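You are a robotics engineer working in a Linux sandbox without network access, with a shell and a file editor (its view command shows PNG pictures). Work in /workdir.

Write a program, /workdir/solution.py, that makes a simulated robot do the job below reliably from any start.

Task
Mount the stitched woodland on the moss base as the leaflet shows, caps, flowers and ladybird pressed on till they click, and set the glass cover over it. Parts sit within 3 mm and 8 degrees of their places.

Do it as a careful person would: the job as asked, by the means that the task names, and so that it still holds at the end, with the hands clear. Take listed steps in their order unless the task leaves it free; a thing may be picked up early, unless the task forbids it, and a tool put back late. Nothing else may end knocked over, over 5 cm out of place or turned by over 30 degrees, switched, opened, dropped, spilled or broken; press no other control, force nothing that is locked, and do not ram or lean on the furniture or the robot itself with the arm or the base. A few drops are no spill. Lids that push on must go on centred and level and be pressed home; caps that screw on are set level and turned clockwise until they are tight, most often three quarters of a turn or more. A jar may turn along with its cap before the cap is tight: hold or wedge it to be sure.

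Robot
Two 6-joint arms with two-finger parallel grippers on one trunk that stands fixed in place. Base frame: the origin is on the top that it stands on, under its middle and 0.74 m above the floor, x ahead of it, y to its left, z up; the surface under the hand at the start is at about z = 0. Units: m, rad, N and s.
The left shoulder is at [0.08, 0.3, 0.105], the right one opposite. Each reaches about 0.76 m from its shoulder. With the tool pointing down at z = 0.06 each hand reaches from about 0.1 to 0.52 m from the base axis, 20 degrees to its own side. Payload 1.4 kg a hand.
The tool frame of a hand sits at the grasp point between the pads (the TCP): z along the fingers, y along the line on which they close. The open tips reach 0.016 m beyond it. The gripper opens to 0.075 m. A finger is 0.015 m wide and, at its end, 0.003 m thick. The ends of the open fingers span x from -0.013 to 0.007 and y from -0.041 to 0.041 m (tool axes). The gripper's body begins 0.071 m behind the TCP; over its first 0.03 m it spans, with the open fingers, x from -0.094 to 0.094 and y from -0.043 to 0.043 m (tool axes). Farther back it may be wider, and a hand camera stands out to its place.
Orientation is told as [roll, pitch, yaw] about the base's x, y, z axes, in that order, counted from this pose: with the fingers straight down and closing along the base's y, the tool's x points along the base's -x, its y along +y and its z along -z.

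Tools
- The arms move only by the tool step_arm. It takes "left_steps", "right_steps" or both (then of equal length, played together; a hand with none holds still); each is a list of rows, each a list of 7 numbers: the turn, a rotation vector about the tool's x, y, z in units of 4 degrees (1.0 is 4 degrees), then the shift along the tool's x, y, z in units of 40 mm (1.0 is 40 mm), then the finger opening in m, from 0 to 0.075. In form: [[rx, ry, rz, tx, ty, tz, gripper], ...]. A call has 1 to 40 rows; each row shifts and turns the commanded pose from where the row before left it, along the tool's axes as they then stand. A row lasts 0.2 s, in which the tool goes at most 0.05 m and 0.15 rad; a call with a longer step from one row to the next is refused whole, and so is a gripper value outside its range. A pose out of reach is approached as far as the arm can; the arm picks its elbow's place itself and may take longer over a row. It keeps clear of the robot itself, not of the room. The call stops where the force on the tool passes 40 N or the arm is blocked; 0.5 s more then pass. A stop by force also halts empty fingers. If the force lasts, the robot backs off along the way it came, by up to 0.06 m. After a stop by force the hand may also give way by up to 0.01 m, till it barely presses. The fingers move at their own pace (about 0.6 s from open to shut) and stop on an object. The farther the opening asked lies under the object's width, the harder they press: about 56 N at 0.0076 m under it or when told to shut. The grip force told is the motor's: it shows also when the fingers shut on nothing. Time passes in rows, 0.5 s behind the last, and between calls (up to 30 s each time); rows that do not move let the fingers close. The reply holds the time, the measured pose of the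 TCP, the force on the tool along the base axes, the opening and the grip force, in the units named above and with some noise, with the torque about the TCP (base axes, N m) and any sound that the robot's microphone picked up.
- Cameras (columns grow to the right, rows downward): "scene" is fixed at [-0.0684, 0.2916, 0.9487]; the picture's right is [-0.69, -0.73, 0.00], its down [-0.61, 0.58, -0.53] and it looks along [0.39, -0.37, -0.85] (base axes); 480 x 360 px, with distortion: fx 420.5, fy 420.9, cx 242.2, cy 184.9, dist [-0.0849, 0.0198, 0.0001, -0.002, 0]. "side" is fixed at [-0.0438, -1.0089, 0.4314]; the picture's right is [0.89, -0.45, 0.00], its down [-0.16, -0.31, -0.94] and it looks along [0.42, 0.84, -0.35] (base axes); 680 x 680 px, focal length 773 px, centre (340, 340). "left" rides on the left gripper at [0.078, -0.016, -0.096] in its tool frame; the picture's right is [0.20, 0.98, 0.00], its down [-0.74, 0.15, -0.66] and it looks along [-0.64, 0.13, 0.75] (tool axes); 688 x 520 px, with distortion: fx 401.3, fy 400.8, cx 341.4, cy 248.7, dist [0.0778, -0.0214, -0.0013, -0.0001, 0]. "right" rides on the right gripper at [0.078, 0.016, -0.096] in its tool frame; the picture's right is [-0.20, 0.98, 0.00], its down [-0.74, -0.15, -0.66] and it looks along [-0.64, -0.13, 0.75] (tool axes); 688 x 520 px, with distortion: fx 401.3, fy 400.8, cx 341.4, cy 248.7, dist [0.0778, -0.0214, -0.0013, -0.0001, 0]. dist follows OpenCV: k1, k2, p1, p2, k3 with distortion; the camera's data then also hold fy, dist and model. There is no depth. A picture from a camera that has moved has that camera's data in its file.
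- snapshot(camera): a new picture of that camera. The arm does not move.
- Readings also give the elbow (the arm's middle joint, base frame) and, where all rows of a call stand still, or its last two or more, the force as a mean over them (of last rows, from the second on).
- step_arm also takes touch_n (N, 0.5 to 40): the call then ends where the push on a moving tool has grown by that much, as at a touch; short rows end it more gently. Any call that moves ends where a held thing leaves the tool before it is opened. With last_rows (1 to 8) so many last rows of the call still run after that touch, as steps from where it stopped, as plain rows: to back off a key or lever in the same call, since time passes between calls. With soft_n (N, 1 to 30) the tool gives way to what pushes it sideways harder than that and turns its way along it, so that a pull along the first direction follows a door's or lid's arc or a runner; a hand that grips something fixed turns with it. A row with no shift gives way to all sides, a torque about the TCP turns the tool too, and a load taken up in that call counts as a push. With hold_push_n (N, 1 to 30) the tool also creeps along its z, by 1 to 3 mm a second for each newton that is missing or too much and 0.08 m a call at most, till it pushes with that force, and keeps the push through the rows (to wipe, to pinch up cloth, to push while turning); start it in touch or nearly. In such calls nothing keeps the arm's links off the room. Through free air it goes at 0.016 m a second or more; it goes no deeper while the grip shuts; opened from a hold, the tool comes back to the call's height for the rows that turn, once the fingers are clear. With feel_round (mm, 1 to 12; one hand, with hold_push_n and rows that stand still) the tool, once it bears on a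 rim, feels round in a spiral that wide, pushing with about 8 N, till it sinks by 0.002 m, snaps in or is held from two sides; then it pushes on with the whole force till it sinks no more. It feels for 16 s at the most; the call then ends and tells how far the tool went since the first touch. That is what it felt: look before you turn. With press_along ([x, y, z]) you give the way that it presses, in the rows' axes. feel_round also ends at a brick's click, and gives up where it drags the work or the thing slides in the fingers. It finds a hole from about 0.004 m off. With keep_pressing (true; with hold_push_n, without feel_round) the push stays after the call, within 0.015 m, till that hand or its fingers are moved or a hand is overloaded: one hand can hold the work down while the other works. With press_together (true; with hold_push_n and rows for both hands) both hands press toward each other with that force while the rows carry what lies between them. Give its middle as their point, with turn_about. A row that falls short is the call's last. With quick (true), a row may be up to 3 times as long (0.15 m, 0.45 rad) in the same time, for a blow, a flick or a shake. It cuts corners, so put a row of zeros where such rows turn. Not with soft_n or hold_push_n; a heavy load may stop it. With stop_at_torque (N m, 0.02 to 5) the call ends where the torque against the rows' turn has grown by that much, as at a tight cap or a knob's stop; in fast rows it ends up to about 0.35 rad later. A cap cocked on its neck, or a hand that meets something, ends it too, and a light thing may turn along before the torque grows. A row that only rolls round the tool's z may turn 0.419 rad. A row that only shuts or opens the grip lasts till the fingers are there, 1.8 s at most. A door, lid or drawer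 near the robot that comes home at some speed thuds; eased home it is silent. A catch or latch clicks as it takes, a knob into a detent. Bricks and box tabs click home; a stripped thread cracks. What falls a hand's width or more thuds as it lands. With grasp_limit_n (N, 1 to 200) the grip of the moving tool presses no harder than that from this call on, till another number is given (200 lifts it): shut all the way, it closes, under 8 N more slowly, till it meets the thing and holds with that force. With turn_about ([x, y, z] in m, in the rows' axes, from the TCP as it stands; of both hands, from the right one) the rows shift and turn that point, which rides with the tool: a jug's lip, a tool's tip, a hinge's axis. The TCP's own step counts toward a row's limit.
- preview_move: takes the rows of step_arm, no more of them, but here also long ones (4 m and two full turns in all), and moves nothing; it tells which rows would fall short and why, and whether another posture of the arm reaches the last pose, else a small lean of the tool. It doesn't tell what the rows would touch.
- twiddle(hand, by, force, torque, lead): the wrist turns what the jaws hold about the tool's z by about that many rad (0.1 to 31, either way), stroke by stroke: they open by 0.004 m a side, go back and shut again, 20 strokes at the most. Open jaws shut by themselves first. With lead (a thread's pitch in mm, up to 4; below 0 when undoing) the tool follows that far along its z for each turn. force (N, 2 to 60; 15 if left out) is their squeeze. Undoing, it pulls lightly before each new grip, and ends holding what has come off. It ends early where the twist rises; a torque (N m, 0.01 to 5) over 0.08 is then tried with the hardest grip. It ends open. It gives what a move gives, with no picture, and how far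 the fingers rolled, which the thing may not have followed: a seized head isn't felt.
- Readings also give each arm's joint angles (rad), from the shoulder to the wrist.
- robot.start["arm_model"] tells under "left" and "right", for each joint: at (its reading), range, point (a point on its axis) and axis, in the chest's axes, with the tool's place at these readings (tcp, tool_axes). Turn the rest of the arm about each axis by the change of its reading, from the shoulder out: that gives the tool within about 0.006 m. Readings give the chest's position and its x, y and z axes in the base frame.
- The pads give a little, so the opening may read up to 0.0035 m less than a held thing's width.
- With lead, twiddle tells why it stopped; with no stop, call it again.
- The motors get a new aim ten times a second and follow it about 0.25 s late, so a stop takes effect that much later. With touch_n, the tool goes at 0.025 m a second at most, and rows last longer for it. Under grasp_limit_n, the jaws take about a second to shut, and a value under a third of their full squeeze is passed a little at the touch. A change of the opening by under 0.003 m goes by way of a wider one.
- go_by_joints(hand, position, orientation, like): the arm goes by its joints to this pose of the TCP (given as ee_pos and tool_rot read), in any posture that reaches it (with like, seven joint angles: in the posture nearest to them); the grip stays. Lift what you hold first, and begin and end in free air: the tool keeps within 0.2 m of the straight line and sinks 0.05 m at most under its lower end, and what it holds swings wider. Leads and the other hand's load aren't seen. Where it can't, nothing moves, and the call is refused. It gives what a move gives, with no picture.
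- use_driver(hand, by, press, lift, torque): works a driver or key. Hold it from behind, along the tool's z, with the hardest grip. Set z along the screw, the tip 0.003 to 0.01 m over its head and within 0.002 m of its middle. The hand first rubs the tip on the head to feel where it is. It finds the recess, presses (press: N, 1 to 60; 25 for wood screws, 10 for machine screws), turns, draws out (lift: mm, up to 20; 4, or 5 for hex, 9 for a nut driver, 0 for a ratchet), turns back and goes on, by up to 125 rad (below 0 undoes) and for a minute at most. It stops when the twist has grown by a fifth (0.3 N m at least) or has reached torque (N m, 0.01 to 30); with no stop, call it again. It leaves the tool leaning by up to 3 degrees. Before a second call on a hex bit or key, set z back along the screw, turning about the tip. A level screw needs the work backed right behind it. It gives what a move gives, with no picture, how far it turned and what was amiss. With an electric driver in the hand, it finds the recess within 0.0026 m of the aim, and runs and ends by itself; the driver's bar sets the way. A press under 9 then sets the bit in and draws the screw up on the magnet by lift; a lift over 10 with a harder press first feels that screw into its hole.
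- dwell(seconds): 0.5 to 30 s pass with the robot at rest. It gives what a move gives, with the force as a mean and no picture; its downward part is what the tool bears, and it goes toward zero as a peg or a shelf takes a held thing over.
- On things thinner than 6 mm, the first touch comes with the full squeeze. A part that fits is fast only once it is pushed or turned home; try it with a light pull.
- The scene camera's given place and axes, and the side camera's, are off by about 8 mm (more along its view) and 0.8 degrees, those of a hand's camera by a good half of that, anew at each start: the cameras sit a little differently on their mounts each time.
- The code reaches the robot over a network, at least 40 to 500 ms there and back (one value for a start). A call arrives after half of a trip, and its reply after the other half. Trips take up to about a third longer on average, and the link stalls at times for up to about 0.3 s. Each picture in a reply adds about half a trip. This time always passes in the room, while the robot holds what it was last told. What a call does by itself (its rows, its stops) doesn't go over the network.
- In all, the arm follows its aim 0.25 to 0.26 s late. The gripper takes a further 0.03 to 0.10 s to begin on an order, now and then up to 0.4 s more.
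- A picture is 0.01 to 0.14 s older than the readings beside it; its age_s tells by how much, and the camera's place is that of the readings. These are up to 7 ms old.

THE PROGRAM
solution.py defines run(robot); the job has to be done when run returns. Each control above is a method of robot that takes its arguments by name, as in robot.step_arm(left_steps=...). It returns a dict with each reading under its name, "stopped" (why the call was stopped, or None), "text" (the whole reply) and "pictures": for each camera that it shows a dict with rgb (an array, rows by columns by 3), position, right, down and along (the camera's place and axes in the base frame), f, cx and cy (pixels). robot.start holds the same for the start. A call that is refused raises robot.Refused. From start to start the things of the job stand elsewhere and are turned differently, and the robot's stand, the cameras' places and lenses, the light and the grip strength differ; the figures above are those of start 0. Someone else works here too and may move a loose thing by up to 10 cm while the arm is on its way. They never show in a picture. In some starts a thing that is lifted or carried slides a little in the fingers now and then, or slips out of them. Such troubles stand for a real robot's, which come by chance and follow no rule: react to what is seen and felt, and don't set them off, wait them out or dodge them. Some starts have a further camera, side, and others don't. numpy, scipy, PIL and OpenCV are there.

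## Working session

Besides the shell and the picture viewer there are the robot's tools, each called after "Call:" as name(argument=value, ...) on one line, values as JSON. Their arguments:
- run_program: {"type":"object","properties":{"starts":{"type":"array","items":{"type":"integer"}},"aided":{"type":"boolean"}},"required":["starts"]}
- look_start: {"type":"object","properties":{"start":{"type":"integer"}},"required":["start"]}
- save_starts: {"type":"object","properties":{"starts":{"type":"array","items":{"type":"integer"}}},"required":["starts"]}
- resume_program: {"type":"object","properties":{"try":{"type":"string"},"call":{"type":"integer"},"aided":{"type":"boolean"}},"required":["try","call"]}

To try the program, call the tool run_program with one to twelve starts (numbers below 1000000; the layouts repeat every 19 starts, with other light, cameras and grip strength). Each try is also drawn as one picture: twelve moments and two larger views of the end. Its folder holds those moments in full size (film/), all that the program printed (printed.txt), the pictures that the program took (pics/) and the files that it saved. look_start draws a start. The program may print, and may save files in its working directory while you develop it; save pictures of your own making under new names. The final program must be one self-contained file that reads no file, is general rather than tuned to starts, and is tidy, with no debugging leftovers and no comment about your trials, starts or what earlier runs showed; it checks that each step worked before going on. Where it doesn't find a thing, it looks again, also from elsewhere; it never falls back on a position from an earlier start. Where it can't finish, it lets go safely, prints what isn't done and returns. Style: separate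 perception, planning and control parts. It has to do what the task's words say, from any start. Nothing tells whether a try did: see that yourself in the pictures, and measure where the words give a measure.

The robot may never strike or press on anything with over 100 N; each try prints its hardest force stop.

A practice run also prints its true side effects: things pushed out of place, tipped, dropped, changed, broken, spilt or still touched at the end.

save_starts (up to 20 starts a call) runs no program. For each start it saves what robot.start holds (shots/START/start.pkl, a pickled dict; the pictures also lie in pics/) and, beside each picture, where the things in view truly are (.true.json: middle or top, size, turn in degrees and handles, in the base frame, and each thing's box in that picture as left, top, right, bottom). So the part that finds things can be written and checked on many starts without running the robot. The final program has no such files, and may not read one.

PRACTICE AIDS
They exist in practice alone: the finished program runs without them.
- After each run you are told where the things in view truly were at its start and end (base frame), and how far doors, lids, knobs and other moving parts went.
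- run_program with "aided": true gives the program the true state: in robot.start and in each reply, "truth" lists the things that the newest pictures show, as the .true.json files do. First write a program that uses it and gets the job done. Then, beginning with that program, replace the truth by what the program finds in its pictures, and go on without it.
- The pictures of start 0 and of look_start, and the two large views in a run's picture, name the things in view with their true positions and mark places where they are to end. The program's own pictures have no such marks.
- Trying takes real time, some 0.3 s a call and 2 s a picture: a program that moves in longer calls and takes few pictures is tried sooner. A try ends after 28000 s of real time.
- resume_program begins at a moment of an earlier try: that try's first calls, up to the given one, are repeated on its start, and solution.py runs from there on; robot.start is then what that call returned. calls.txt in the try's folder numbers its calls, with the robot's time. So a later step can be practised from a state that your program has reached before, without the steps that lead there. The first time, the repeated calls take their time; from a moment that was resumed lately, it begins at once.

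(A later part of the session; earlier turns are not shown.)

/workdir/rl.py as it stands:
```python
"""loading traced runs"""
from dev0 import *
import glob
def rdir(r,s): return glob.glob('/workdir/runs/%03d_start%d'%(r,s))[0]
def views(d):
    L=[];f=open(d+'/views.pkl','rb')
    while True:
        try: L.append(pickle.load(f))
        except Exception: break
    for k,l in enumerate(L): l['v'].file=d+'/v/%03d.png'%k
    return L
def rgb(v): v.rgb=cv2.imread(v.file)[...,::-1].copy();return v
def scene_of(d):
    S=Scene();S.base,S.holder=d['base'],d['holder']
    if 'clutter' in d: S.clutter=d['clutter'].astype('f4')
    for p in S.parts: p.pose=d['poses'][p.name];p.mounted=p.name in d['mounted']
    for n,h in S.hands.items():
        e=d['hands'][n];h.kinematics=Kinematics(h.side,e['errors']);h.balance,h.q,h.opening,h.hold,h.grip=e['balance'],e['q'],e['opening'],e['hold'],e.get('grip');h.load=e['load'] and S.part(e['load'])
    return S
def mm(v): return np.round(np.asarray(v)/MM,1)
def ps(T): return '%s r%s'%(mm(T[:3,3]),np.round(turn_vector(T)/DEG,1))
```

```bash
cd /workdir; cat src/70_arm.py src/75_watching.py
```

```text
# =============================================================================================
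# Control: moving the arms
# =============================================================================================

ROW_UNITS = np.repeat([4 * DEG, 0.04], 3)
ROW_GRAIN = np.repeat([0.01 * DEG, 0.1 * MM], 3)     # the robot rounds each row to this


def step_between(a, b):
    """The turn and the shift, along its own axes, that take pose a to pose b."""
    step = inverse(a) @ b
    return np.r_[turn_vector(step), step[:3, 3]]


class Arm:
    """Moves one arm and keeps its Hand in the scene up to date.

    The joints are soft and have friction: each trails its aim by a dead band that grows with
    its load, and presses in proportion to how far the aim lies beyond that.
    """

    STIFFNESS = np.array([80, 80, 80, 10, 10, 10])               # N m per rad
    DEAD_BAND = MM * np.array([5.2, 3.8, 4, 7.5, 9.5, 10])
    LOAD_BAND = MM * np.array([0, 1.9, 2.1, 7, 15, 0])           # per N m
    DROOP = MM * np.array([0, 0.3, 0.5, 1, 7, 0])                # per N m
    GEAR_PLAY = MM * np.array([2.3, 0.8, 0.5, 0.6, 0.8, 1.3])
    JERK = MM * np.array([3, 4, 4, 1.5, 1.5])                    # the least a joint moves surely

    def __init__(self, robot, hand):
        self.robot, self.hand, self.name, self.side = robot, hand, hand.name, hand.side
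        self.motors, self.slack = self.read_motors(robot.start), np.zeros(6)
        self.fingers = float(np.clip(robot.start[f"{self.name}_width"], 0, FULL_OPENING))
        self.clicked = False
        self.lose_aim()
        self.note(robot.start)

    def read_motors(self, reply):
        roll, pitch, yaw = reply[f"{self.name}_tool_rot"]
        return backward(self.side, shift(reply[f"{self.name}_ee_pos"])
                        @ turn_z(yaw) @ turn_y(pitch) @ turn_x(roll) @ TOOL_DOWN)

    def lose_aim(self):
        self.aim, self.aim_known = self.motors, False

    def note(self, reply):
        before, self.motors = self.motors, self.read_motors(reply)
        moved = abs(self.motors - before)
        self.slack = np.clip(self.slack + np.sign(self.trail) * moved * (moved > 2.5 * MM),
                             -self.GEAR_PLAY, self.GEAR_PLAY)
        self.hand.q, self.hand.opening = self.motors - self.slack, reply[f"{self.name}_width"]
        self.clicked |= "click" in reply.get("text", "")

    @property
    def trail(self):
        return self.aim - self.motors

    def lengths(self, aims):
        """How far the tool goes from each aim to the next, counting its turn."""
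        tools = forward(self.side, aims)
        steps = np.array(list(map(step_between, tools, tools[1:])))
        return np.maximum(norm(steps[:, :3], axis=1) / 3, norm(steps[:, 3:], axis=1))

    def send(self, aims):
        """Plays joint aims, one a row.  Raises Trouble if the robot stops or falls short."""
        aims = np.vstack([self.aim, *aims])
        aims = np.vstack([np.linspace(a, b, 2 + int(length / 0.045))[1:]
                          for a, b, length in zip(aims, aims[1:], self.lengths(aims))])
        for first in range(0, len(aims), 40):
            command, rows = forward(self.side, self.aim), []
            for tool in forward(self.side, aims[first:first + 40]):
                step = np.rint(step_between(command, tool) / ROW_GRAIN) * ROW_GRAIN
                command = command @ shift(step[3:]) @ turn(step[:3])
                rows.append([*(step / ROW_UNITS).tolist(), self.fingers])
            try:
                reply = self.robot.step_arm(**{f"{self.name}_steps": rows})
            except self.robot.Refused as refusal:
                raise Trouble(str(refusal)) from refusal
            self.aim = backward(self.side, command)
            self.note(reply)
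            if reply["stopped"] or f"{self.name} hand out of reach" in reply["text"]:
                self.lose_aim()
                raise Trouble(reply["stopped"] or f"the {self.name} hand fell short of its aim")

    def fix_aim(self):
        """Gives the arm an absolute aim where it stands, as rows only ever change the aim."""
        q, side = np.clip(self.motors, JOINT_LOW + 0.02, JOINT_HIGH - 0.02), self.side
        r = forward(side, q) @ TOOL_DOWN
        angles = [np.arctan2(r[2, 1], r[2, 2]), -np.arcsin(r[2, 0]), np.arctan2(r[1, 0], r[0, 0])]
        position, angles = r[:3, 3].round(3).tolist(), np.round(angles, 3).tolist()
        like = np.array([-side * q[0], q[1], 0, q[2], q[3], side * q[4] + np.pi / 2, -side * q[5]])
        with suppress(self.robot.Refused):
            reply = self.robot.go_by_joints(hand=self.name, position=position, orientation=angles,
                                            like=like.tolist())
            self.aim = self.read_motors({f"{self.name}_ee_pos": position,
                                         f"{self.name}_tool_rot": angles})
            self.aim_known = not reply["stopped"]
            self.note(reply)

    def strain(self, q, force):
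        """How far the aim must lie beyond the joint angles for the pads to push with the force."""
        return force @ self.hand.kinematics.jacobian(q, PADS) / self.STIFFNESS

    def lead(self, q, way):
        """How far the aim must lead the joints at q for each to go its way, from -1 to 1."""
        burden = self.strain(q, -Z * self.hand.load.shape.weight) if self.hand.load else 0
        torques = gravity_torques(q)
        band = self.DEAD_BAND + self.LOAD_BAND * abs(torques + burden * self.STIFFNESS)
        return way * band - self.DROOP * torques - burden

    def ramp(self, start, end, pace):
        """Joint aims from start to end, eased, no row being longer than the pace (m)."""
        count = 2 + int(12 * self.lengths(np.linspace(start, end, 13)).max() / pace)
        speeds = np.r_[1, [2] * (count - 2), 1, 0.3]
        return list(start + (end - start) * (np.cumsum(speeds) / speeds.sum())[:, None])

    def follow(self, corners):
        """Goes by way of the joint angles, and comes to rest at the last."""
        aims = [self.aim] + [b + self.lead(b, np.clip((b - a) / 0.01, -0.9, 0.9))
                             for a, b in zip([self.motors, *corners], corners)]
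        pace = 0.04 if self.hand.load is None else 0.028
        self.send([aim for a, b in zip(aims, aims[1:]) for aim in self.ramp(a, b, pace)]
                  + 2 * aims[-1:])

    def glide(self, *tools, pace=6 * MM, force=0 * Z):
        """Moves the tool straight to each pose; at the last it may push with the force (N)."""
        poses = [self.hand.tool]
        for tool in tools:
            start = poses[-1]
            swing, way = np.split(step_between(start, tool), 2)
            count = 2 + int(max(norm(way), norm(swing) / 6) / pace)
            poses += [start @ shift(way * share) @ turn(swing * share)
                      for share in np.linspace(0, 1, count + 1)[1:]]
        path = self.hand.kinematics.motors(np.array(poses))
        if np.isnan(path).any() or joint_room(path[-1]) < 0.02:
            raise Trouble(f"out of the {self.name} hand's reach")
        ways = np.clip(np.diff(path, axis=0) * count / (2 * MM), -1, 1)
        aims = [self.motors + self.lead(self.motors, 0.8 * ways[0])]
        aims += [q + self.lead(q, way) + self.GEAR_PLAY * way for q, way in zip(path[1:], ways)]
        rising = np.linspace(0, 1, 2 + int(norm(force) / 5))[1:, None]
        self.send([*aims, *(aims[-1] + self.strain(path[-1], force) * rising)])

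    def trim(self, move, rows):
        """Moves some joints a little, while the others stay stuck by their friction."""
        way = np.sign(move)
        taut = way * np.clip(way * self.trail, *(way * self.lead(self.motors, way * [[0.9], [1.6]])))
        start = self.motors + np.where(way, taut, (self.trail + self.lead(self.motors, 0)) / 2)
        self.send([*np.linspace(start, start + move, rows), start + move])

    def settle(self, tool, point, tolerance, weights=np.diag([1, 1, 0.6])):
        """Trims the arm until a point that rides with the tool is where the pose puts it.

        The miss is weighted by the matrix.  Each try uses the few joints that promise the most.
        """
        for _ in range(6):
            miss = weights @ apply(tool - self.hand.tool, point)
            if norm(miss) < tolerance:
                return
            slopes, choices = weights @ self.hand.kinematics.jacobian(self.hand.q, point), []
            for used in itertools.product((0, 1), repeat=5):
                some = slopes[:, :5] * used
                move = np.linalg.solve(some.T @ some + 0.03 ** 2 * np.eye(5), some.T @ miss)
                left = np.r_[miss - some @ move, 0.03 * move, norm(some, axis=0) * self.JERK]
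                choices.append((norm(left), np.r_[move, 0]))
            self.trim(min(choices[1:], key=lambda choice: choice[0])[1], 3)
            tolerance *= 1.1

    def dip_slope(self, point):
        """How a point that rides with the tool moves when the shoulder alone turns."""
        return self.hand.kinematics.jacobian(self.hand.q, point)[:, 1]

    def dip(self, point, depth):
        """Lowers the point by the shoulder alone, which is the arm's most exact movement."""
        self.trim(np.eye(6)[1] * depth / -self.dip_slope(point)[2], 2 + int(abs(depth) / (2.5 * MM)))

    def relax(self):
        """Takes the tension out of the arm, so that it stays put when it lets go."""
        self.send(np.linspace(self.aim, self.motors, 4)[1:])

    def set_fingers(self, opening):
        opening = float(np.clip(opening, 0, FULL_OPENING))
        if opening != self.fingers:
            self.fingers = opening
            self.send([self.aim])

    def look(self):
        picture = self.robot.snapshot(camera=self.name)["pictures"][self.name]
        view = View(self.name, picture, self.hand.opening, self.hand.balance)
        self.motors = view.q
        self.hand.q = view.q = view.q - self.slack
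        view.pose = self.hand.tool @ self.hand.kinematics.mount
        return view


class Arms:
    """Both arms, which make way for each other."""

    def __init__(self, robot, scene, rng):
        self.scene, self.rng = scene, rng
        self.of = {hand: Arm(robot, hand) for hand in scene.hands.values()}

    def __iter__(self):
        return iter(self.of.values())

    def other(self, arm):
        return self.of[self.scene.other(arm.hand)]

    def travel(self, arm, goal):
        """Goes to the joint angles by a free way."""
        if not joint_room(goal) > 0:
            raise Trouble(f"out of the {arm.name} hand's reach")
        space = Space(self.scene, arm.hand)
        if not arm.aim_known and space.clearance(arm.hand.q[None])[0] > 5 * MM:
            arm.fix_aim()
        arm.follow(plan_path(space, goal, self.rng))

    def park(self, arm, swivel=0.8):
        self.travel(arm, np.array([swivel * arm.side, -0.3, 1.35, 1.3, 0, 0]))

    def go(self, arm, goal):
        """Travels, first sending the other arm aside if it is in the way."""
        other, balls = self.other(arm), arm.hand.balls(goal)
        for gap, swivel in ((0.1, 0.8), (0.05, 1.5)):
            if not ball_gaps(balls, other.hand.balls(other.hand.q)).min() < gap:
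                with suppress(NoWay):
                    return self.travel(arm, goal)
            self.park(other, swivel)
        return self.travel(arm, goal)

    def aim_camera(self, arm, targets, liking, distances, ignore=(), berth=0.03):
        """Brings the camera to where it sees the target points; False if it cannot.

        It stays the berth away from the other arm.
        """
        space = Space(self.scene, arm.hand, berth=berth)
        for q in itertools.islice(plan_looks(space, targets, liking, self.rng, distances, ignore), 3):
            with suppress(NoWay):
                self.travel(arm, q)
                return True
        return False


# =============================================================================================
# Control: looking for things with the hands' cameras
# =============================================================================================

# Postures of the left arm, high over everything, in which its camera covers the table.
SURVEY = np.array([(swivel, *rest) for swivels, rest in (
    ((0.75, 1.5), (-0.12, 1.44, 1.45, 0, 0)),
    ((1.35, 0.6, -0.15, -0.9), (0.03, 1.28, 1.45, -0.7, -1.65)),
    ((0, -0.75), (-0.12, 1.44, 1.45, 0, 0)),
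    ((-1.3, -0.55, 0.2, 0.95), (-0.08, 1.45, 1.42, 0.85, 1.7))) for swivel in swivels])


def liking_for(elevation, others):
    """Rates lines of sight: short, near the elevation, and across the other ones."""
    def liking(lines):
        alike = abs(unit(lines) @ unit(np.reshape(others, (-1, 3))).T) ** 3
        return (-4 * norm(lines, axis=1) - 1.5 * abs(np.arcsin(unit(lines)[:, 2]) - elevation)
                - alike.max(1, initial=0) - 0.2 * alike.sum(1))
    return liking


class Watcher:
    """Keeps the scene true to what the cameras see."""

    def __init__(self, scene, arms):
        self.scene, self.arms = scene, arms
        self.moss = None

    def survey(self):
        """Calibrates the arms and finds everything."""
        scene, views, tips = self.scene, [], []
        scene.set_clutter(unknown_clutter())
        for arm in self.arms:
            arm.follow([arm.aim - [0, 0.5, 0.05, 0, 0, 0]])
            tips.append(arm.look())
            self.arms.park(arm)
            tips.append(arm.look())
        for arm in self.arms:
            arm.set_fingers(0)
            own = list(self.sweep(arm))
            arm.hand.balance = colour_balance([view.rgb for view in own])
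            for view in own:
                view.balance = arm.hand.balance
            views += own
        self.calibrate(views, tips)
        scene.holder = find_holder(views)
        scene.set_clutter(map_clutter(views))
        self.seek(scene.parts, views)
        scene.set_clutter(map_clutter(views))

    def sweep(self, arm):
        for q in SURVEY * [arm.side, 1, 1, 1, arm.side, arm.side]:
            self.arms.go(arm, q)
            yield arm.look()

    def calibrate(self, views, tips):
        """Looks at the empty base from many sides and fits the errors of both arms."""
        near = guess_place(views, BASE, BASE_HEIGHT, BASE_RADIUS)
        if near is None:
            raise Trouble("the moss base is not in sight")
        calibration = Calibration()
        for view in views:
            calibration.add(view, near)
        for arm in self.arms:
            arm.set_fingers(FULL_OPENING)
            lines = []
            while len(lines) < (6 if calibration.sightings(arm.name) >= 5 else 12) and \
                    self.arms.aim_camera(arm, near[None], liking_for(0.9, lines), (0.2, 0.6)):
                views.append(arm.look())
                tips.append(views[-1])
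                calibration.add(views[-1], near)
                lines.append(views[-1].eye - near)
            arm.set_fingers(0)
            self.arms.park(arm)
        if not all(map(calibration.sightings, SIDES)):
            raise Trouble("the sockets of the moss base are not in sight")
        calibration.finish(tips)
        self.scene.base, self.moss = calibration.base, learn_moss(calibration)
        for arm in self.arms:
            arm.hand.kinematics = calibration.arms[arm.name]
        for view in views:
            view.shed()

    def look_at(self, point, views, distances=(0.2, 0.6)):
        """A new view of the point, from another side than the views; None if there is none."""
        lines = [view.eye - point for view in views if view.material_at(view.project(point)) != ROBOT]
        for arm in sorted(self.arms, key=lambda arm: norm(point - swivel_point(arm.side))):
            if arm.hand.load is None and self.arms.aim_camera(arm, point[None] + 0.02 * Z,
                                                              liking_for(1.0, lines), distances):
                return arm.look()
        return None

    def seek(self, parts, views, near=None, patience=14):
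        """Looks about until the parts are found and seen from sides that differ enough."""
        scene, tried = self.scene, []
        scene.sought = parts
        while True:
            for part in parts:
                part.pose = None
            hints = find_parts(scene, parts, views) if views else []
            parts = [part for part in parts
                     if part.pose is None or not is_well_seen(part, views)]
            if not parts or len(tried) >= patience:
                break
            hints += [part.middle for part in parts if part.pose is not None]
            for _ in range(1 if hints else 2):
                tried.append(next_place(scene, views, hints, tried, near))
                view = self.look_at(tried[-1], views)
                views += [view.shed()] if view else []
        scene.sought = []

    def seek_base(self):
        """Finds the base anew, after it has been moved."""
        scene, views, near = self.scene, [], self.scene.base[:3, 3]
        for _ in range(6):
            view = self.look_at(near, views, (0.3, 0.6))
            if view:
                views.append(view)
                place = guess_place(views, BASE, BASE_HEIGHT, BASE_RADIUS)
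                near = near if place is None else place
                pose = locate_base(view, shift(near) @ turn_z(heading(scene.base)), self.moss)
                if pose is not None:
                    return scene.move_base(pose)
        raise BaseMoved("the moss base is not in sight")

    def watch_base(self, arm):
        """A view of the base, whose pose it brings up to date."""
        view = arm.look()
        pose = locate_base(view, self.scene.base, self.moss)
        if pose is None:
            raise BaseMoved("the moss base is not where it was")
        self.scene.move_base(pose)
        return view

    def measure_load(self, hand, views):
        """Refits how the load lies in the hand."""
        for view in views:
            view.doubt = 8.0 if len(views) > 1 and view.hand != hand.name else 0.1
        pose, score = fit_held(hand, views)
        if score < 0.2:
            raise Slipped(f"the {hand.load.name} has slipped in the {hand.name} hand")
        hand.load.pose, hand.hold = pose, inverse(hand.tool) @ pose
        return score
```

```bash
cd /workdir; cat src/80_skills.py src/90_job.py; cat devrun.py
```

```text
# =============================================================================================
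# Control: handling the parts
# =============================================================================================

HOVER = 4 * MM                       # how far over its seat's mouth a part is lined up

# Where a part is offered to its seat in successive tries: towards the camera, and across.
OFFERS = MM * np.array([[0, 0], [0, 0], [-1.4, 0], [1.4, 0], [0, 1.4], [0, -1.4], [-2.8, 0],
                        [2.8, 0]])


class Handler:
    """Picks parts up, passes them on and puts them down."""

    def __init__(self, scene, arms, watcher, rng):
        self.scene, self.arms, self.watcher, self.rng = scene, arms, watcher, rng

    def close_on(self, arm, part, grip, tool, shortfall=0.0):
        """Moves in from the waiting pose, shuts the fingers and checks what they hold."""
        hand = arm.hand
        arm.glide(tool @ grip.retreat @ shift(4 * MM * Z), tool)
        arm.settle(tool, PADS, 1.2 * MM)
        x, _, z = apply(inverse(hand.tool) @ tool, PADS) - PADS
        arm.set_fingers(0)
        if not -4.2 * MM < hand.opening - grip.width < 5 * MM:
            arm.set_fingers(max(grip.width, hand.opening) + 0.012)
            arm.glide(tool @ grip.retreat)
            raise Lost(f"the {arm.name} hand did not get hold of the {part.name}")
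        hand.load, hand.grip = part, grip
        hand.hold = shift([x, 0, z + shortfall]) @ inverse(grip.pose)

    def let_go(self, arm, opening):
        """Opens the fingers and draws them back from the part."""
        hand, part = arm.hand, arm.hand.load
        arm.relax()
        arm.set_fingers(opening)
        part.pose, hand.load = hand.tool @ hand.hold, None
        arm.glide(hand.tool @ hand.grip.retreat, pace=8 * MM)

    def confirm(self, arm, part):
        """Refits a resting part in a new view; returns the correction."""
        view, shape = arm.look(), self.scene.exposed(part.shape, part.pose)
        seen = fit_pose(shape, [view], part.pose, NEARLY_KNOWN)
        if agreement(shape, [view], seen) < 0.35:
            raise Lost(f"the {part.name} is not where it was")
        correction, part.pose = seen @ inverse(part.pose), seen
        return correction

    def pick(self, arm, part, grip, reach):
        hand = arm.hand
        arm.set_fingers(reach.opening)
        self.arms.go(arm, hand.kinematics.motors(reach.tool @ grip.retreat))
        self.close_on(arm, part, grip, self.confirm(arm, part) @ reach.tool, reach.shortfall)
        arm.glide(shift(lift_of(part.shape)) @ hand.tool, pace=8 * MM)
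        self.watcher.measure_load(hand, [arm.look()])

    def reach_for(self, hand, pose):
        """How the hand can leave its load, as it holds it, at the pose."""
        grip = replace(hand.grip, pose=inverse(hand.hold))
        return plan_reaches(self.scene, hand, hand.load, pose, [grip])[0]

    def carry_over(self, arm, pose):
        """Carries the load to just over the pose; returns how it is to be left there."""
        hand, reach = arm.hand, self.reach_for(arm.hand, pose)
        if reach.tool is None:
            raise Trouble(f"no room for the {arm.name} hand to put the {hand.load.name} down")
        self.arms.go(arm, hand.kinematics.motors(shift(lift_of(hand.load.shape)) @ reach.tool))
        return reach

    def set_down(self, arm, spot):
        part, reach = arm.hand.load, self.carry_over(arm, spot)
        arm.glide(shift(6 * MM * Z) @ reach.tool, pace=8 * MM)
        arm.dip(PADS, arm.hand.tool[2, 3] - reach.tool[2, 3] + 4 * MM)
        self.let_go(arm, reach.opening)
        part.pose = shift((part.pose - spot)[:3, 3] * [1, 1, 0]) @ spot
        self.confirm(arm, part)

    def put_away(self, arm):
        """Sets the load down wherever, and in whichever way, that can be done."""
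        hand = arm.hand
        for rest in hand.load.shape.rests:
            for spot in free_spots(self.scene, hand.load, rest, [hand], self.rng)[:25]:
                if self.reach_for(hand, spot).tool is not None:
                    return self.set_down(arm, spot)
        raise Trouble(f"no place to put the {hand.load.name} down")

    def hand_over(self, giver, grips):
        taker, part = self.arms.other(giver), giver.hand.load
        for grip in grips:
            meeting = plan_meeting(self.scene, giver.hand, giver.hand.hold @ grip.pose, self.rng)
            if meeting is not None:
                break
        else:
            raise Trouble(f"the hands cannot meet at the {part.name}")
        self.arms.go(giver, meeting)
        taker.set_fingers(grip.width + 0.016)
        planned = giver.hand.tool @ giver.hand.hold @ grip.pose
        self.arms.travel(taker, taker.hand.kinematics.motors(planned @ grip.retreat))
        view = taker.look()
        self.watcher.measure_load(giver.hand, [giver.look(), view])
        if norm(turn_vector(inverse(planned) @ part.pose @ grip.pose)) > 10 * DEG:
            raise Trouble(f"the {part.name} has swung round in the {giver.name} hand")
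        view.doubt = 0.1
        part.pose = fit_pose(part.shape, [view], part.pose, OFFERED)
        self.close_on(taker, part, grip, part.pose @ grip.pose)
        self.let_go(giver, giver.hand.opening + 9 * MM)
        self.watcher.measure_load(taker.hand, [taker.look(), giver.look()])


class Fitter:
    """Puts the part that a hand holds in its seat."""

    def __init__(self, scene, arms, watcher, handler):
        self.scene, self.arms, self.watcher, self.handler = scene, arms, watcher, handler

    def tool_for(self, hand, height):
        """The tool pose that puts the load upright at the height over its seat."""
        goal = hand.load.shape.nearest_alike(self.scene.seat(hand.load), hand.tool @ hand.hold)
        return goal @ shift(Z * height) @ inverse(hand.hold)

    def offset(self, hand):
        """Where the load's foot is in the frame of its seat."""
        return (inverse(self.scene.seat(hand.load)) @ hand.tool @ hand.hold)[:3, 3]

    def line_up(self, arm, offer):
        """Brings the load's foot to where a dip takes it into the mouth of its seat."""
        hand = arm.hand
        for _ in range(4):
            self.watcher.measure_load(hand, [self.watcher.watch_base(arm)])
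            foot, across = hand.hold[:3, 3], hand.tool[:3, 1]
            slope = arm.dip_slope(foot) / arm.dip_slope(foot)[2]
            tool = (shift(HOVER * slope + offer @ [np.cross(Z, across), across])
                    @ self.tool_for(hand, entry_of(hand.load.shape)))
            if norm(apply(tool - hand.tool, foot)) < 5 * MM \
                    and norm(turn_vector(inverse(tool) @ hand.tool)) < 3 * DEG:
                break
            arm.glide(tool)
        arm.settle(tool, foot, 0.45 * MM, np.eye(3) - 0.9 * np.outer(slope, Z))

    def learn_from_touch(self, hand):
        """Corrects the hold, along the line of sight, by where the load has met the seat's rim."""
        sight = hand.hold[:3, 3] - hand.kinematics.mount[:3, 3]
        too_high = self.offset(hand)[2] - entry_of(hand.load.shape) + MM
        hand.hold = shift(-sight * too_high / (hand.tool[2, :3] @ sight)) @ hand.hold

    def try_seat(self, arm, offer):
        """Offers the load to its seat once and presses it home if it enters; True if it did."""
        hand, shape = arm.hand, arm.hand.load.shape
        entry, arm.clicked = entry_of(shape), False
        self.line_up(arm, offer)
        foot = hand.hold[:3, 3]
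        arm.dip(foot, self.offset(hand)[2] - entry / 2 + 4 * MM)
        if self.offset(hand)[2] < (0.6 * entry if shape.has_peg else entry):
            deeper = max(self.offset(hand)[2], 0)
            arm.glide(shift(-Z * deeper) @ hand.tool, pace=3 * MM,
                      force=-Z * (15 if shape.has_peg else 25))
        if self.offset(hand)[2] < 3.5 * MM if shape.has_peg else arm.clicked:
            return True
        arm.relax()
        self.learn_from_touch(hand)
        arm.dip(foot, -HOVER - 2 * MM)
        return False

    def mount(self, arm):
        hand, part = arm.hand, arm.hand.load
        reach = self.handler.carry_over(arm, self.scene.seat(part))
        if not any(self.try_seat(arm, offer) for offer in OFFERS):
            arm.glide(self.tool_for(hand, lift_of(part.shape)[2]))
            raise Slipped(f"the {part.name} did not go home")
        self.handler.let_go(arm, reach.opening)
        part.pose = part.shape.nearest_alike(self.scene.seat(part), part.pose)
        part.mounted = True
        self.check_seated(arm, part)

    def check_seated(self, arm, part):
        views, shape = [self.watcher.watch_base(arm)], part.shape.without_peg
        views[0].doubt = 0.3
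        part.pose = fit_pose(shape, views, part.pose, IN_SEAT, part.pose, (4, 2, 1.5))
        score = agreement(shape, views, part.pose)
        part.mounted = score > 0.25 and self.scene.is_seated(part)
        if not part.mounted:
            raise Lost(f"the {part.name} does not sit in its place")
        return score

    def set_cover(self, arm):
        """Lowers the cover in stages, watched by the other hand's camera."""
        hand, cover, observer = arm.hand, arm.hand.load, self.arms.other(arm)
        reach = self.handler.carry_over(arm, self.scene.seat(cover))
        observer.set_fingers(0)
        targets = apply(self.scene.base, [[0, 0, 0], [0, 0, 0.08]])
        if not self.arms.aim_camera(observer, targets, liking_for(0.6, []), (0.3, 0.7),
                                    self.scene.parts, 0.08):
            observer = arm
        for height in (lift_of(cover.shape)[2], 0.07, entry_of(cover.shape) + 0.01, 0):
            for _ in range(3):
                self.watcher.measure_load(hand, [self.watcher.watch_base(observer)])
                if norm(self.offset(hand)[:2]) < 2 * MM + 0.02 * height:
                    break
                level = self.tool_for(hand, max(self.offset(hand)[2], height))
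                arm.glide(level)
                arm.settle(level, hand.hold[:3, 3], MM, np.diag([1, 1, 0.1]))
            arm.glide(self.tool_for(hand, height), force=-Z * 5 * (height == 0))
        self.handler.let_go(arm, reach.opening)
        cover.pose, cover.mounted = self.scene.seat(cover), True
        self.check_seated(observer, cover)


# =============================================================================================
# The job
# =============================================================================================

LEAFLET_STEPS = (("acorn", "snail"), ("stalk",), ("fern", "stem"), ("cap", "flower"),
                 ("ladybird",), ("cover",))
TRIES_AT_A_TIME, MOST_FAILURES = 3, 12


class Job:
    def __init__(self, robot):
        self.scene, self.rng = Scene(), np.random.default_rng(0)
        self.arms = Arms(robot, self.scene, self.rng)
        self.watcher = Watcher(self.scene, self.arms)
        self.handler = Handler(self.scene, self.arms, self.watcher, self.rng)
        self.fitter = Fitter(self.scene, self.arms, self.watcher, self.handler)
        self.handled = None

    def follow(self, part, route):
        """Does the next stage of the route."""
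        arm = self.arms.of[route.hand]
        if route.pick:
            self.handler.pick(arm, part, route.grip, route.pick)
        elif route.takers:
            self.handler.hand_over(arm, route.takers)
        elif route.spot is not None:
            self.handler.set_down(arm, route.spot)
        elif part.shape.kind == "cover":
            self.fitter.set_cover(arm)
        else:
            self.fitter.mount(arm)

    def clear_way(self, part):
        """Puts aside a loose part that keeps the hands from this one."""
        loose = sorted((other for other in self.scene.resting()
                        if other is not part and not other.mounted),
                       key=lambda other: ball_gaps(placed(other.pose, other.shape.balls),
                                                   np.r_[part.middle, 0][None]).min())[:4]
        for blockers in [[other] for other in loose] + [loose[:2], loose]:
            if RoutePlanner(self.scene, part, self.rng, blockers).plan().hand:
                for blocker in blockers:
                    route = RoutePlanner(self.scene, blocker, self.rng).plan_aside(part.middle)
                    if route.hand:
                        self.handled = blocker
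                        self.follow(blocker, route)
                        return self.follow(blocker, replace(route, pick=None))
        raise Trouble(f"no hand can bring the {part.name} to its place")

    def advance(self, part):
        """Brings the part one stage nearer to its seat."""
        self.handled = part
        route = RoutePlanner(self.scene, part, self.rng).plan()
        if route.hand:
            self.follow(part, route)
        elif part in self.scene.resting():
            self.clear_way(part)
        else:
            raise Slipped(f"the {part.name} cannot be mounted as it is held")

    def recover(self, trouble):
        """Finds out how things stand after the trouble, and frees a hand that holds badly."""
        part, lost = self.handled, isinstance(trouble, Lost)
        for arm in self.arms:
            if arm.hand.load:
                part.pose = arm.hand.tool @ arm.hand.hold
                arm.send([arm.aim] * 4)
                if arm.hand.opening < 1.5 * MM:
                    arm.hand.load, lost = None, True
                elif isinstance(trouble, Slipped):
                    self.handler.put_away(arm)
        if isinstance(trouble, BaseMoved):
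            self.withdraw()
            self.watcher.seek_base()
        if lost and part in self.scene.resting():
            self.watcher.seek([part], [], part.middle * [1, 1, 0])
            part.mounted = part.pose is not None and self.scene.is_seated(part)

    def withdraw(self):
        for arm in self.arms:
            with suppress(Trouble):
                self.arms.park(arm)

    def work_on(self, part):
        """Tries a few times to mount the part, and ends with empty hands if it can."""
        limit, trouble = min(part.failures + TRIES_AT_A_TIME, MOST_FAILURES), None
        for _ in range(30):
            holders = [arm for arm in self.arms if arm.hand.load]
            try:
                if trouble and part.failures < limit + TRIES_AT_A_TIME:
                    self.recover(trouble)
                elif holders and (part.failures >= limit or holders[0].hand.load is not part):
                    self.handler.put_away(holders[0])
                elif part.mounted or part.pose is None or part.failures >= limit:
                    return
                else:
                    self.advance(part)
                trouble = None
            except Trouble as raised:
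                print(f"Setback: {raised}.")
                part.failures, trouble = part.failures + 1, raised

    def is_due(self, part):
        """Whether the part is still to be mounted and all that must go before it is."""
        if part.shape.kind == "cover":
            return all(other.mounted != (other is part) for other in self.scene.parts)
        bearer = self.scene.bearer(part)
        return not part.mounted and (bearer is None or bearer.mounted)

    def assemble(self):
        """Goes through the leaflet's steps, coming back to parts that gave trouble."""
        parts = []
        for kinds in LEAFLET_STEPS:
            parts += [part for part in self.scene.parts if part.shape.kind in kinds]
            for part in filter(self.is_due, parts * 3):
                self.work_on(part)


def run(robot):
    job = Job(robot)
    try:
        job.watcher.survey()
        job.assemble()
    except Trouble as trouble:
        print(f"Giving up: {trouble}.")
    job.withdraw()
    missing = [part.name for part in job.scene.parts if not part.mounted]
    print(f"Not done: {', '.join(missing)}." if missing else "The woodland is mounted and covered.")


"""tracing wrapper round sol.py for practice runs"""
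from dev0 import *
import shutil,sol,copy,functools,traceback
ST=dict(n=0,clock=0.,depth=0,job=None,truth=None,views=[],calls=[],f=None,tag='',save=True,robot=None)
def tr(*a):
    if ST['f'] is None: ST['f']=open('trace.txt','a',buffering=1)
    print('%4d %6.1f %5.0f'%(ST['n'],ST['clock'],time.process_time()),' '*ST['depth'],*a,file=ST['f'])
def mm(v): return np.round(np.asarray(v)/MM,1)
def ps(T): return '%s r%s'%(mm(T[:3,3]),np.round(turn_vector(T)/DEG,1))
T0=time.time()
class Cap(Exception): pass
class Rob:
    def __init__(s,robot): s.robot=robot;s.Refused=robot.Refused;s.start=robot.start;ST['truth']=robot.start.get('truth');ST['robot']=s
    def __getattr__(s,k):
        def f(**a):
            ST['n']+=1
            if time.time()-T0>ST.get('cap',20)*60 or os.path.exists('/workdir/STOP'): raise Cap()
            try: r=getattr(s.robot,k)(**a)
            except s.Refused as e: tr('REFUSED',k,str(e)[:200]);raise
            if r.get('truth'): ST['truth']=r['truth']
            ST['clock']=r.get('clock',ST['clock'])
            if k!='snapshot':
                ST['reply']=r
                ST['calls'].append((ST['n'],k,a,{x:y for x,y in r.items() if x not in('pictures','truth')}))
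                extra=[l for l in r['text'].splitlines() if not re.match(r'(left|right)_|clock|chest',l)]
                if r.get('stopped') or any(re.search('sound|hear|click|thud|reach|left the|slid|leant',l) for l in extra): tr('!!',k,r.get('stopped'),' | '.join(extra)[:300])
            return r
        return f
def traced(cls,name,show=lambda *a,**k:'',after=None):
    old=getattr(cls,name)
    @functools.wraps(old)
    def f(*a,**k):
        tr('>',name,show(*a,**k));ST['depth']+=1;tag=ST['tag'];ST['tag']=tag+'/'+name
        try:
            r=old(*a,**k)
            if after: tr('=',after(r,*a,**k))
            return r
        except Exception as e: tr('X',name,type(e).__name__,e);raise
        finally: ST['depth']-=1;ST['tag']=tag
    setattr(cls,name,f)
def noted(cls,name,after):
    old=getattr(cls,name)
    @functools.wraps(old)
    def f(*a,**k):
        r=old(*a,**k);tr(name,after(r,*a,**k));return r
    setattr(cls,name,f)
def state(S):
    return dict(base=S.base,holder=S.holder,poses={p.name:None if p.pose is None else p.pose.copy() for p in S.parts},mounted=[p.name for p in S.parts if p.mounted],
        hands={n:dict(q=h.q,opening=h.opening,load=h.load and h.load.name,hold=h.hold,grip=h.grip,errors=h.kinematics.errors,balance=h.balance) for n,h in S.hands.items()})
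_look=Arm.look
def look(s):
    v=_look(s);k=v.k=len(ST['views']);c=copy.copy(v);c.rgb=None
    if ST['save']: os.makedirs('v',exist_ok=True);cv2.imwrite('v/%03d.png'%k,v.rgb[...,::-1],[cv2.IMWRITE_PNG_COMPRESSION,1])
    ST['views'].append(dict(v=c,tag=ST['tag'],n=ST['n'],truth=ST['truth'],state=state(ST['job'].scene)));tr('look',s.name,'#%d'%k)
    with open('views.pkl','ab') as f: pickle.dump(ST['views'][-1],f)
    return v
Arm.look=look
def rs(r): return 'cost %.1f %s %s %s%s%s'%(r.cost,r.hand and r.hand.name,r.grip and gs(r.grip),'pick ' if r.pick else '','spot ' if r.spot is not None else '','takers' if r.takers else '')
def gs(g): return '%d/%d/%d'%(g.width/MM,apply(g.pose,Z*.011)[2]/MM+.5,np.round(np.arctan2(g.pose[2,0],-g.pose[2,2])/DEG))
def frc(a): return 'F%s w%.1f'%(np.array(ST['reply'][a.name+'_contact_force']),a.hand.opening/MM)
exec(open('/workdir/traces.py').read())
def cache_name(): return '/workdir/cache/%d.pkl'%startno()
def save_cache(job):
    S=job.scene;os.makedirs('/workdir/cache',exist_ok=True)
    pickle.dump(dict(state(S),clutter=S.clutter.astype('f2'),moss=job.watcher.moss),open(cache_name(),'wb'))
def restore(S,d):
    S.base,S.holder=d['base'],d['holder']
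    if 'clutter' in d: S.clutter=d['clutter'].astype('f4')
    for p in S.parts: p.pose=d['poses'][p.name];p.mounted=p.name in d['mounted']
    for n,h in S.hands.items(): h.kinematics=Kinematics(h.side,d['hands'][n]['errors']);h.balance=d['hands'][n]['balance']
_init=Job.__init__
def init(s,robot): _init(s,robot);ST['job']=s
Job.__init__=init
_survey=Watcher.survey
def survey(s):
    if ST.get('cached') and os.path.exists(cache_name()):
        d=pickle.load(open(cache_name(),'rb'));s.scene.set_clutter(unknown_clutter())
        for arm in s.arms: arm.follow([arm.aim-[0,.5,.05,0,0,0]]);s.arms.park(arm)
        restore(s.scene,d);s.moss=d['moss']
    else: _survey(s);save_cache(ST['job'])
    shutil.copy(cache_name(),'cache.pkl')
    tr('missing',[p.name for p in s.scene.parts if p.pose is None])
Watcher.survey=survey
def wrap_run(robot,f=None,**o):
    ST.update(o)
    try: (f or sol.run)(Rob(robot))
    except Cap: print('CAP')
    except Exception: tr(traceback.format_exc());print(traceback.format_exc()[-400:])
    finally: pickle.dump(dict(calls=ST['calls'],state=state(ST['job'].scene)),open('end.pkl','wb'));print('cpu %.0f views %d'%(time.process_time(),len(ST['views'])))
def _pr(*a):
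    tr('PRINT',*a);ST['np']=ST.get('np',0)+1
    if ST['np']<=5 or not a[0].startswith('Setback'): print(str(a[0])[:110])
    if ST['np']>40: raise Cap()
sol.print=_pr
```

```bash
cd /workdir; cat traces.py ts.py tt.py; cat tmp/chain2.log; timeout 100 python3 ts.py 14 2 | head -40
```

```text
from tt import true_of,true_base
def truth_of(S,p):
    T=ST['truth'];B=true_base(T)
    if not T or p.pose is None: return ''
    t=true_of(T,p,p.middle)
    if not t: return ''
    if B is None or (S.bearer(p) and not S.bearer(p).mounted) or norm(p.middle-S.base[:3,3])>.25: return 'T tilt %d'%t['tilt']
    return 'T %s tilt %d'%((mm(apply(inverse(S.seat(p))@S.base@inverse(B),np.array(t['centre']))-p.shape.middle)).round(1),t['tilt'])
def hg(h): return ps(shift(-PADS)@h.hold@h.grip.pose@shift(PADS))
def off(a): return 'off %s'%mm(ST['job'].fitter.offset(a.hand)) if a.hand.load and re.search('mount|cover',ST['tag']) else ''
for m in('survey','calibrate','seek_base'): traced(Watcher,m)
traced(Watcher,'seek',lambda s,parts,*a,**k:[p.name for p in parts][:3],lambda r,s,parts,*a,**k:[(p.name,None if p.pose is None else ps(p.pose)) for p in parts][:3])
_mb=Scene.move_base
def mb(s,p): tr('base',ps(inverse(s.base)@p));_mb(s,p)
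Scene.move_base=mb
noted(Watcher,'measure_load',lambda r,s,h,v:'%.2f hold %s %s %s'%(r,hg(h),off(s.arms.of[h]),truth_of(s.scene,h.load)))
traced(Handler,'pick',lambda s,a,p,*r:(a.name,p.name,ps(p.pose)))
noted(Handler,'confirm',lambda r,s,a,p:ps(shift(-p.middle)@r@shift(p.middle)))
traced(Fitter,'mount',lambda s,a:(a.name,a.hand.load.name));traced(Fitter,'set_cover');traced(Fitter,'try_seat',lambda s,a,o:mm(o),lambda r,*a:r)
traced(Handler,'close_on',lambda s,a,p,g,*x:(a.name,p.name,gs(g)),lambda r,s,a,*x:frc(a))
for m in('let_go','set_down','hand_over','put_away'): traced(Handler,m,lambda s,a,*x:a.name)
_cs=Scene.is_seated
def cs(s,p): r=_cs(s,p);tr('seated',r,p.name,ps(shift(-p.shape.middle)@inverse(s.seat(p))@p.pose@inverse(p.shape.nearest_alike(s.seat(p),p.pose))@s.seat(p)@shift(p.shape.middle)),truth_of(s,p));return r
Scene.is_seated=cs
noted(Fitter,'check_seated',lambda r,*a:'%.2f'%r)
noted(Arm,'glide',lambda r,a,*t,**k:'miss %s %s %s %s'%(mm(apply(a.hand.tool,PADS)-apply(t[-1],PADS)),frc(a),'push' if 'force' in k else '',off(a)))
noted(Arm,'dip',lambda r,a,p,d:'%.1f %s %s'%(d/MM,frc(a),off(a)));noted(Arm,'relax',lambda r,a:off(a))
noted(Arm,'settle',lambda r,a,t,p,*x:'miss %s'%(mm(apply(a.hand.tool,p)-apply(t,p))))
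noted(Arms,'travel',lambda r,s,a,g,*x:'%s %s miss %s'%(a.name,np.round(g,2),mm(a.hand.tool[:3,3]-a.hand.kinematics.tool(g)[:3,3])))
noted(RoutePlanner,'plan',lambda r,s:s.part.name+' '+rs(r))
noted(RoutePlanner,'plan_aside',lambda r,s,*a:s.part.name+' '+rs(r))
traced(Job,'clear_way');traced(Job,'recover',lambda s,t:str(t))
"""one line per try_seat"""
import sys,re,glob
for s in sys.argv[2:]:
    o=None
    for l in open('runs/%03d_start%s/trace.txt'%(int(sys.argv[1]),s)):
        t=re.sub(r'\s+',' ',l[18:]).strip().replace('[ ','[').replace(' ]',']')
        g=lambda p:(re.search(p,t) or [0,''])[1]
        if t.startswith('> mount'): print(s,t)
        elif t.startswith('> try_seat'): o=[t[11:]];m=''
        elif o:
            if t.startswith('look'): k=g(r'(#\d+)')
            elif t.startswith('measure_load'): m=k+' '+g(r'load (\S+)')+' h'+g(r'hold (.*) off')
            elif t.startswith('settle'): o+=[m,'s'+t[12:]]
            elif t.startswith('dip') and '-' != t[4]: o+=['d'+g(r'off (.*)')]
            elif 'push' in t: o+=['P'+g(r'off (.*)'),g(r'(F\[.*?\])')]
            elif t.startswith('!!'): o+=[t[12:70]]
            elif t.startswith('peek'): o+=[t]
            elif t[:2] in('= ','X '): print('  ',*o,t[:7]);o=None
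"""trace lines between two views, with the truth of the load relative to its seat"""
from rl import *
def true_of(T,part,near):
    c=[t for t in T or [] if abs(t['size'][2]-part.shape.height)<.0009 and norm(np.array(t['centre'])-near)<.05]
    return min(c,key=lambda t:norm(np.array(t['centre'])-near)) if c else None
def true_base(T):
    for b in T or []:
        if b['name']=='moss base': return shift([*b['centre'][:2],.034])@turn_z((b['yaw']-.4)*DEG)
if __name__=='__main__':
  r,s,a,b=map(int,sys.argv[1:5]);d=rdir(r,s);L=views(d);on=False;K={p.name:p for p in make_kit()};t=None
  for line in open(d+'/trace.txt'):
    m=re.search(r'look \w+ #(\d+)',line)
    if m:
        k=int(m.group(1));on=a<=k<b;l=L[k];st=l['state'];ld=st['hands'][l['v'].hand]['load']
        if on and ld:
            p=K[ld];t=true_of(l['truth'],p,l['v'].eye+.14*l['v'].rays([[340,150]])[0]);B=true_base(l['truth'])
        continue
    if on and 'anchored' not in line and 'travel' not in line:
        x=''
        if 'measure offset' in line and t and B is not None:
            S=scene_of(st);x=' TRUE mid %s tilt %d'%(mm(apply(inverse(S.seat(S.part(p.name)))@S.base@inverse(B),np.array(t['centre']))-p.shape.middle).round(),t['tilt'])
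        print(line[:5]+line[18:150].strip()+x)
113 of 118
2 > mount ('left', 'tall stalk')
   [0. 0.] #49 0.83 h[-0.4 0.2 0.2] r[0.1 -0.2 -0.1] s[-0.4 0. -0.7] d[-0.6 -0.6 9.1] = False
   [0. 0.] #50 0.80 h[0.9 0.1 -0.8] r[0. -1.9 -0.] s[0.5 0.2 -0.7] d[-0.4 0.1 9.2] = False
   [-1.4 0.] #51 0.82 h[1.1 0.1 -1.8] r[0.1 -1.4 -0.] s[-0.4 0. -1.1] d[0.9 0.8 11.8] = False
   [1.4 0.] #53 0.88 h[-0.2 0.2 -0.2] r[0.1 -0.7 -0.] s[-0. 0. 0.1] d[-1.4 -1.2 10.8] = False
   [0. 1.4] #54 0.82 h[-1. 0.3 0.8] r[0.1 0. 0.] s[0.2 0.4 0.9] d[-1.1 0.8 9.4] = False
   [0. -1.4] #55 0.82 h[-0.2 0.3 -0.2] r[0.1 -0.7 -0.] s[0.2 -0.6 1.2] d[1.1 -0.9 10.6] = False
   [-2.8 0.] #56 0.78 h[-0.1 0.3 0.4] r[0.1 -1.3 -0.] s[-0.2 0.3 -0.5] d[0.9 1.7 8.8] = False
   [2.8 0.] #57 0.83 h[0.7 0.1 -1.1] r[-0.2 -1.5 0.] s[2.8 -2.3 0.1] d[0.1 0.5 11.1] = False
2 > mount ('left', 'tall stalk')
   [0. 0.] #62 0.75 h[1. 0.4 1.] r[-0.1 -1.2 0.] s[0.1 -0.4 -1.1] d[1.2 0.6 8.7] = False
   [0. 0.] #63 0.82 h[1.9 0.1 -0.7] r[-0.2 -1.3 0.1] s[-0.6 1. -2.] d[-0.6 -0. 8.6] = False
   [-1.4 0.] #64 0.83 h[3.2 -0.1 -2.2] r[-0.2 -2.3 0.2] s[0.1 -0.3 -1.3] d[1.2 1.1 11.4] = False
   [1.4 0.] #66 0.89 h[2.1 0.1 -1.3] r[-0. -1.2 0.1] s[-0.1 -0.3 0.4] d[-0.6 -1.2 9.9] = False
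   [0. 1.4] #67 0.90 h[2.4 0.1 -1.6] r[-0.1 -1.3 0.2] s[-0.1 0.4 -1.5] d[-1.4 0.8 9.4] = False
   [0. -1.4] #68 0.90 h[2.6 0.1 -1.9] r[0. -1.5 0.2] s[-0.3 0.3 -0.1] d[0. -1.1 10.] = False
   [-2.8 0.] #69 0.83 h[2.7 0.1 -1.9] r[0. -1.7 0.2] s[-0.4 0. -1.6] d[2. 1.6 11.2] = False
   [2.8 0.] #71 0.86 h[1.9 0.2 -0.7] r[0.1 -1. 0.2] s[0.3 -0.3 -0.9] d[-1.6 -1.9 10.4] = False
```

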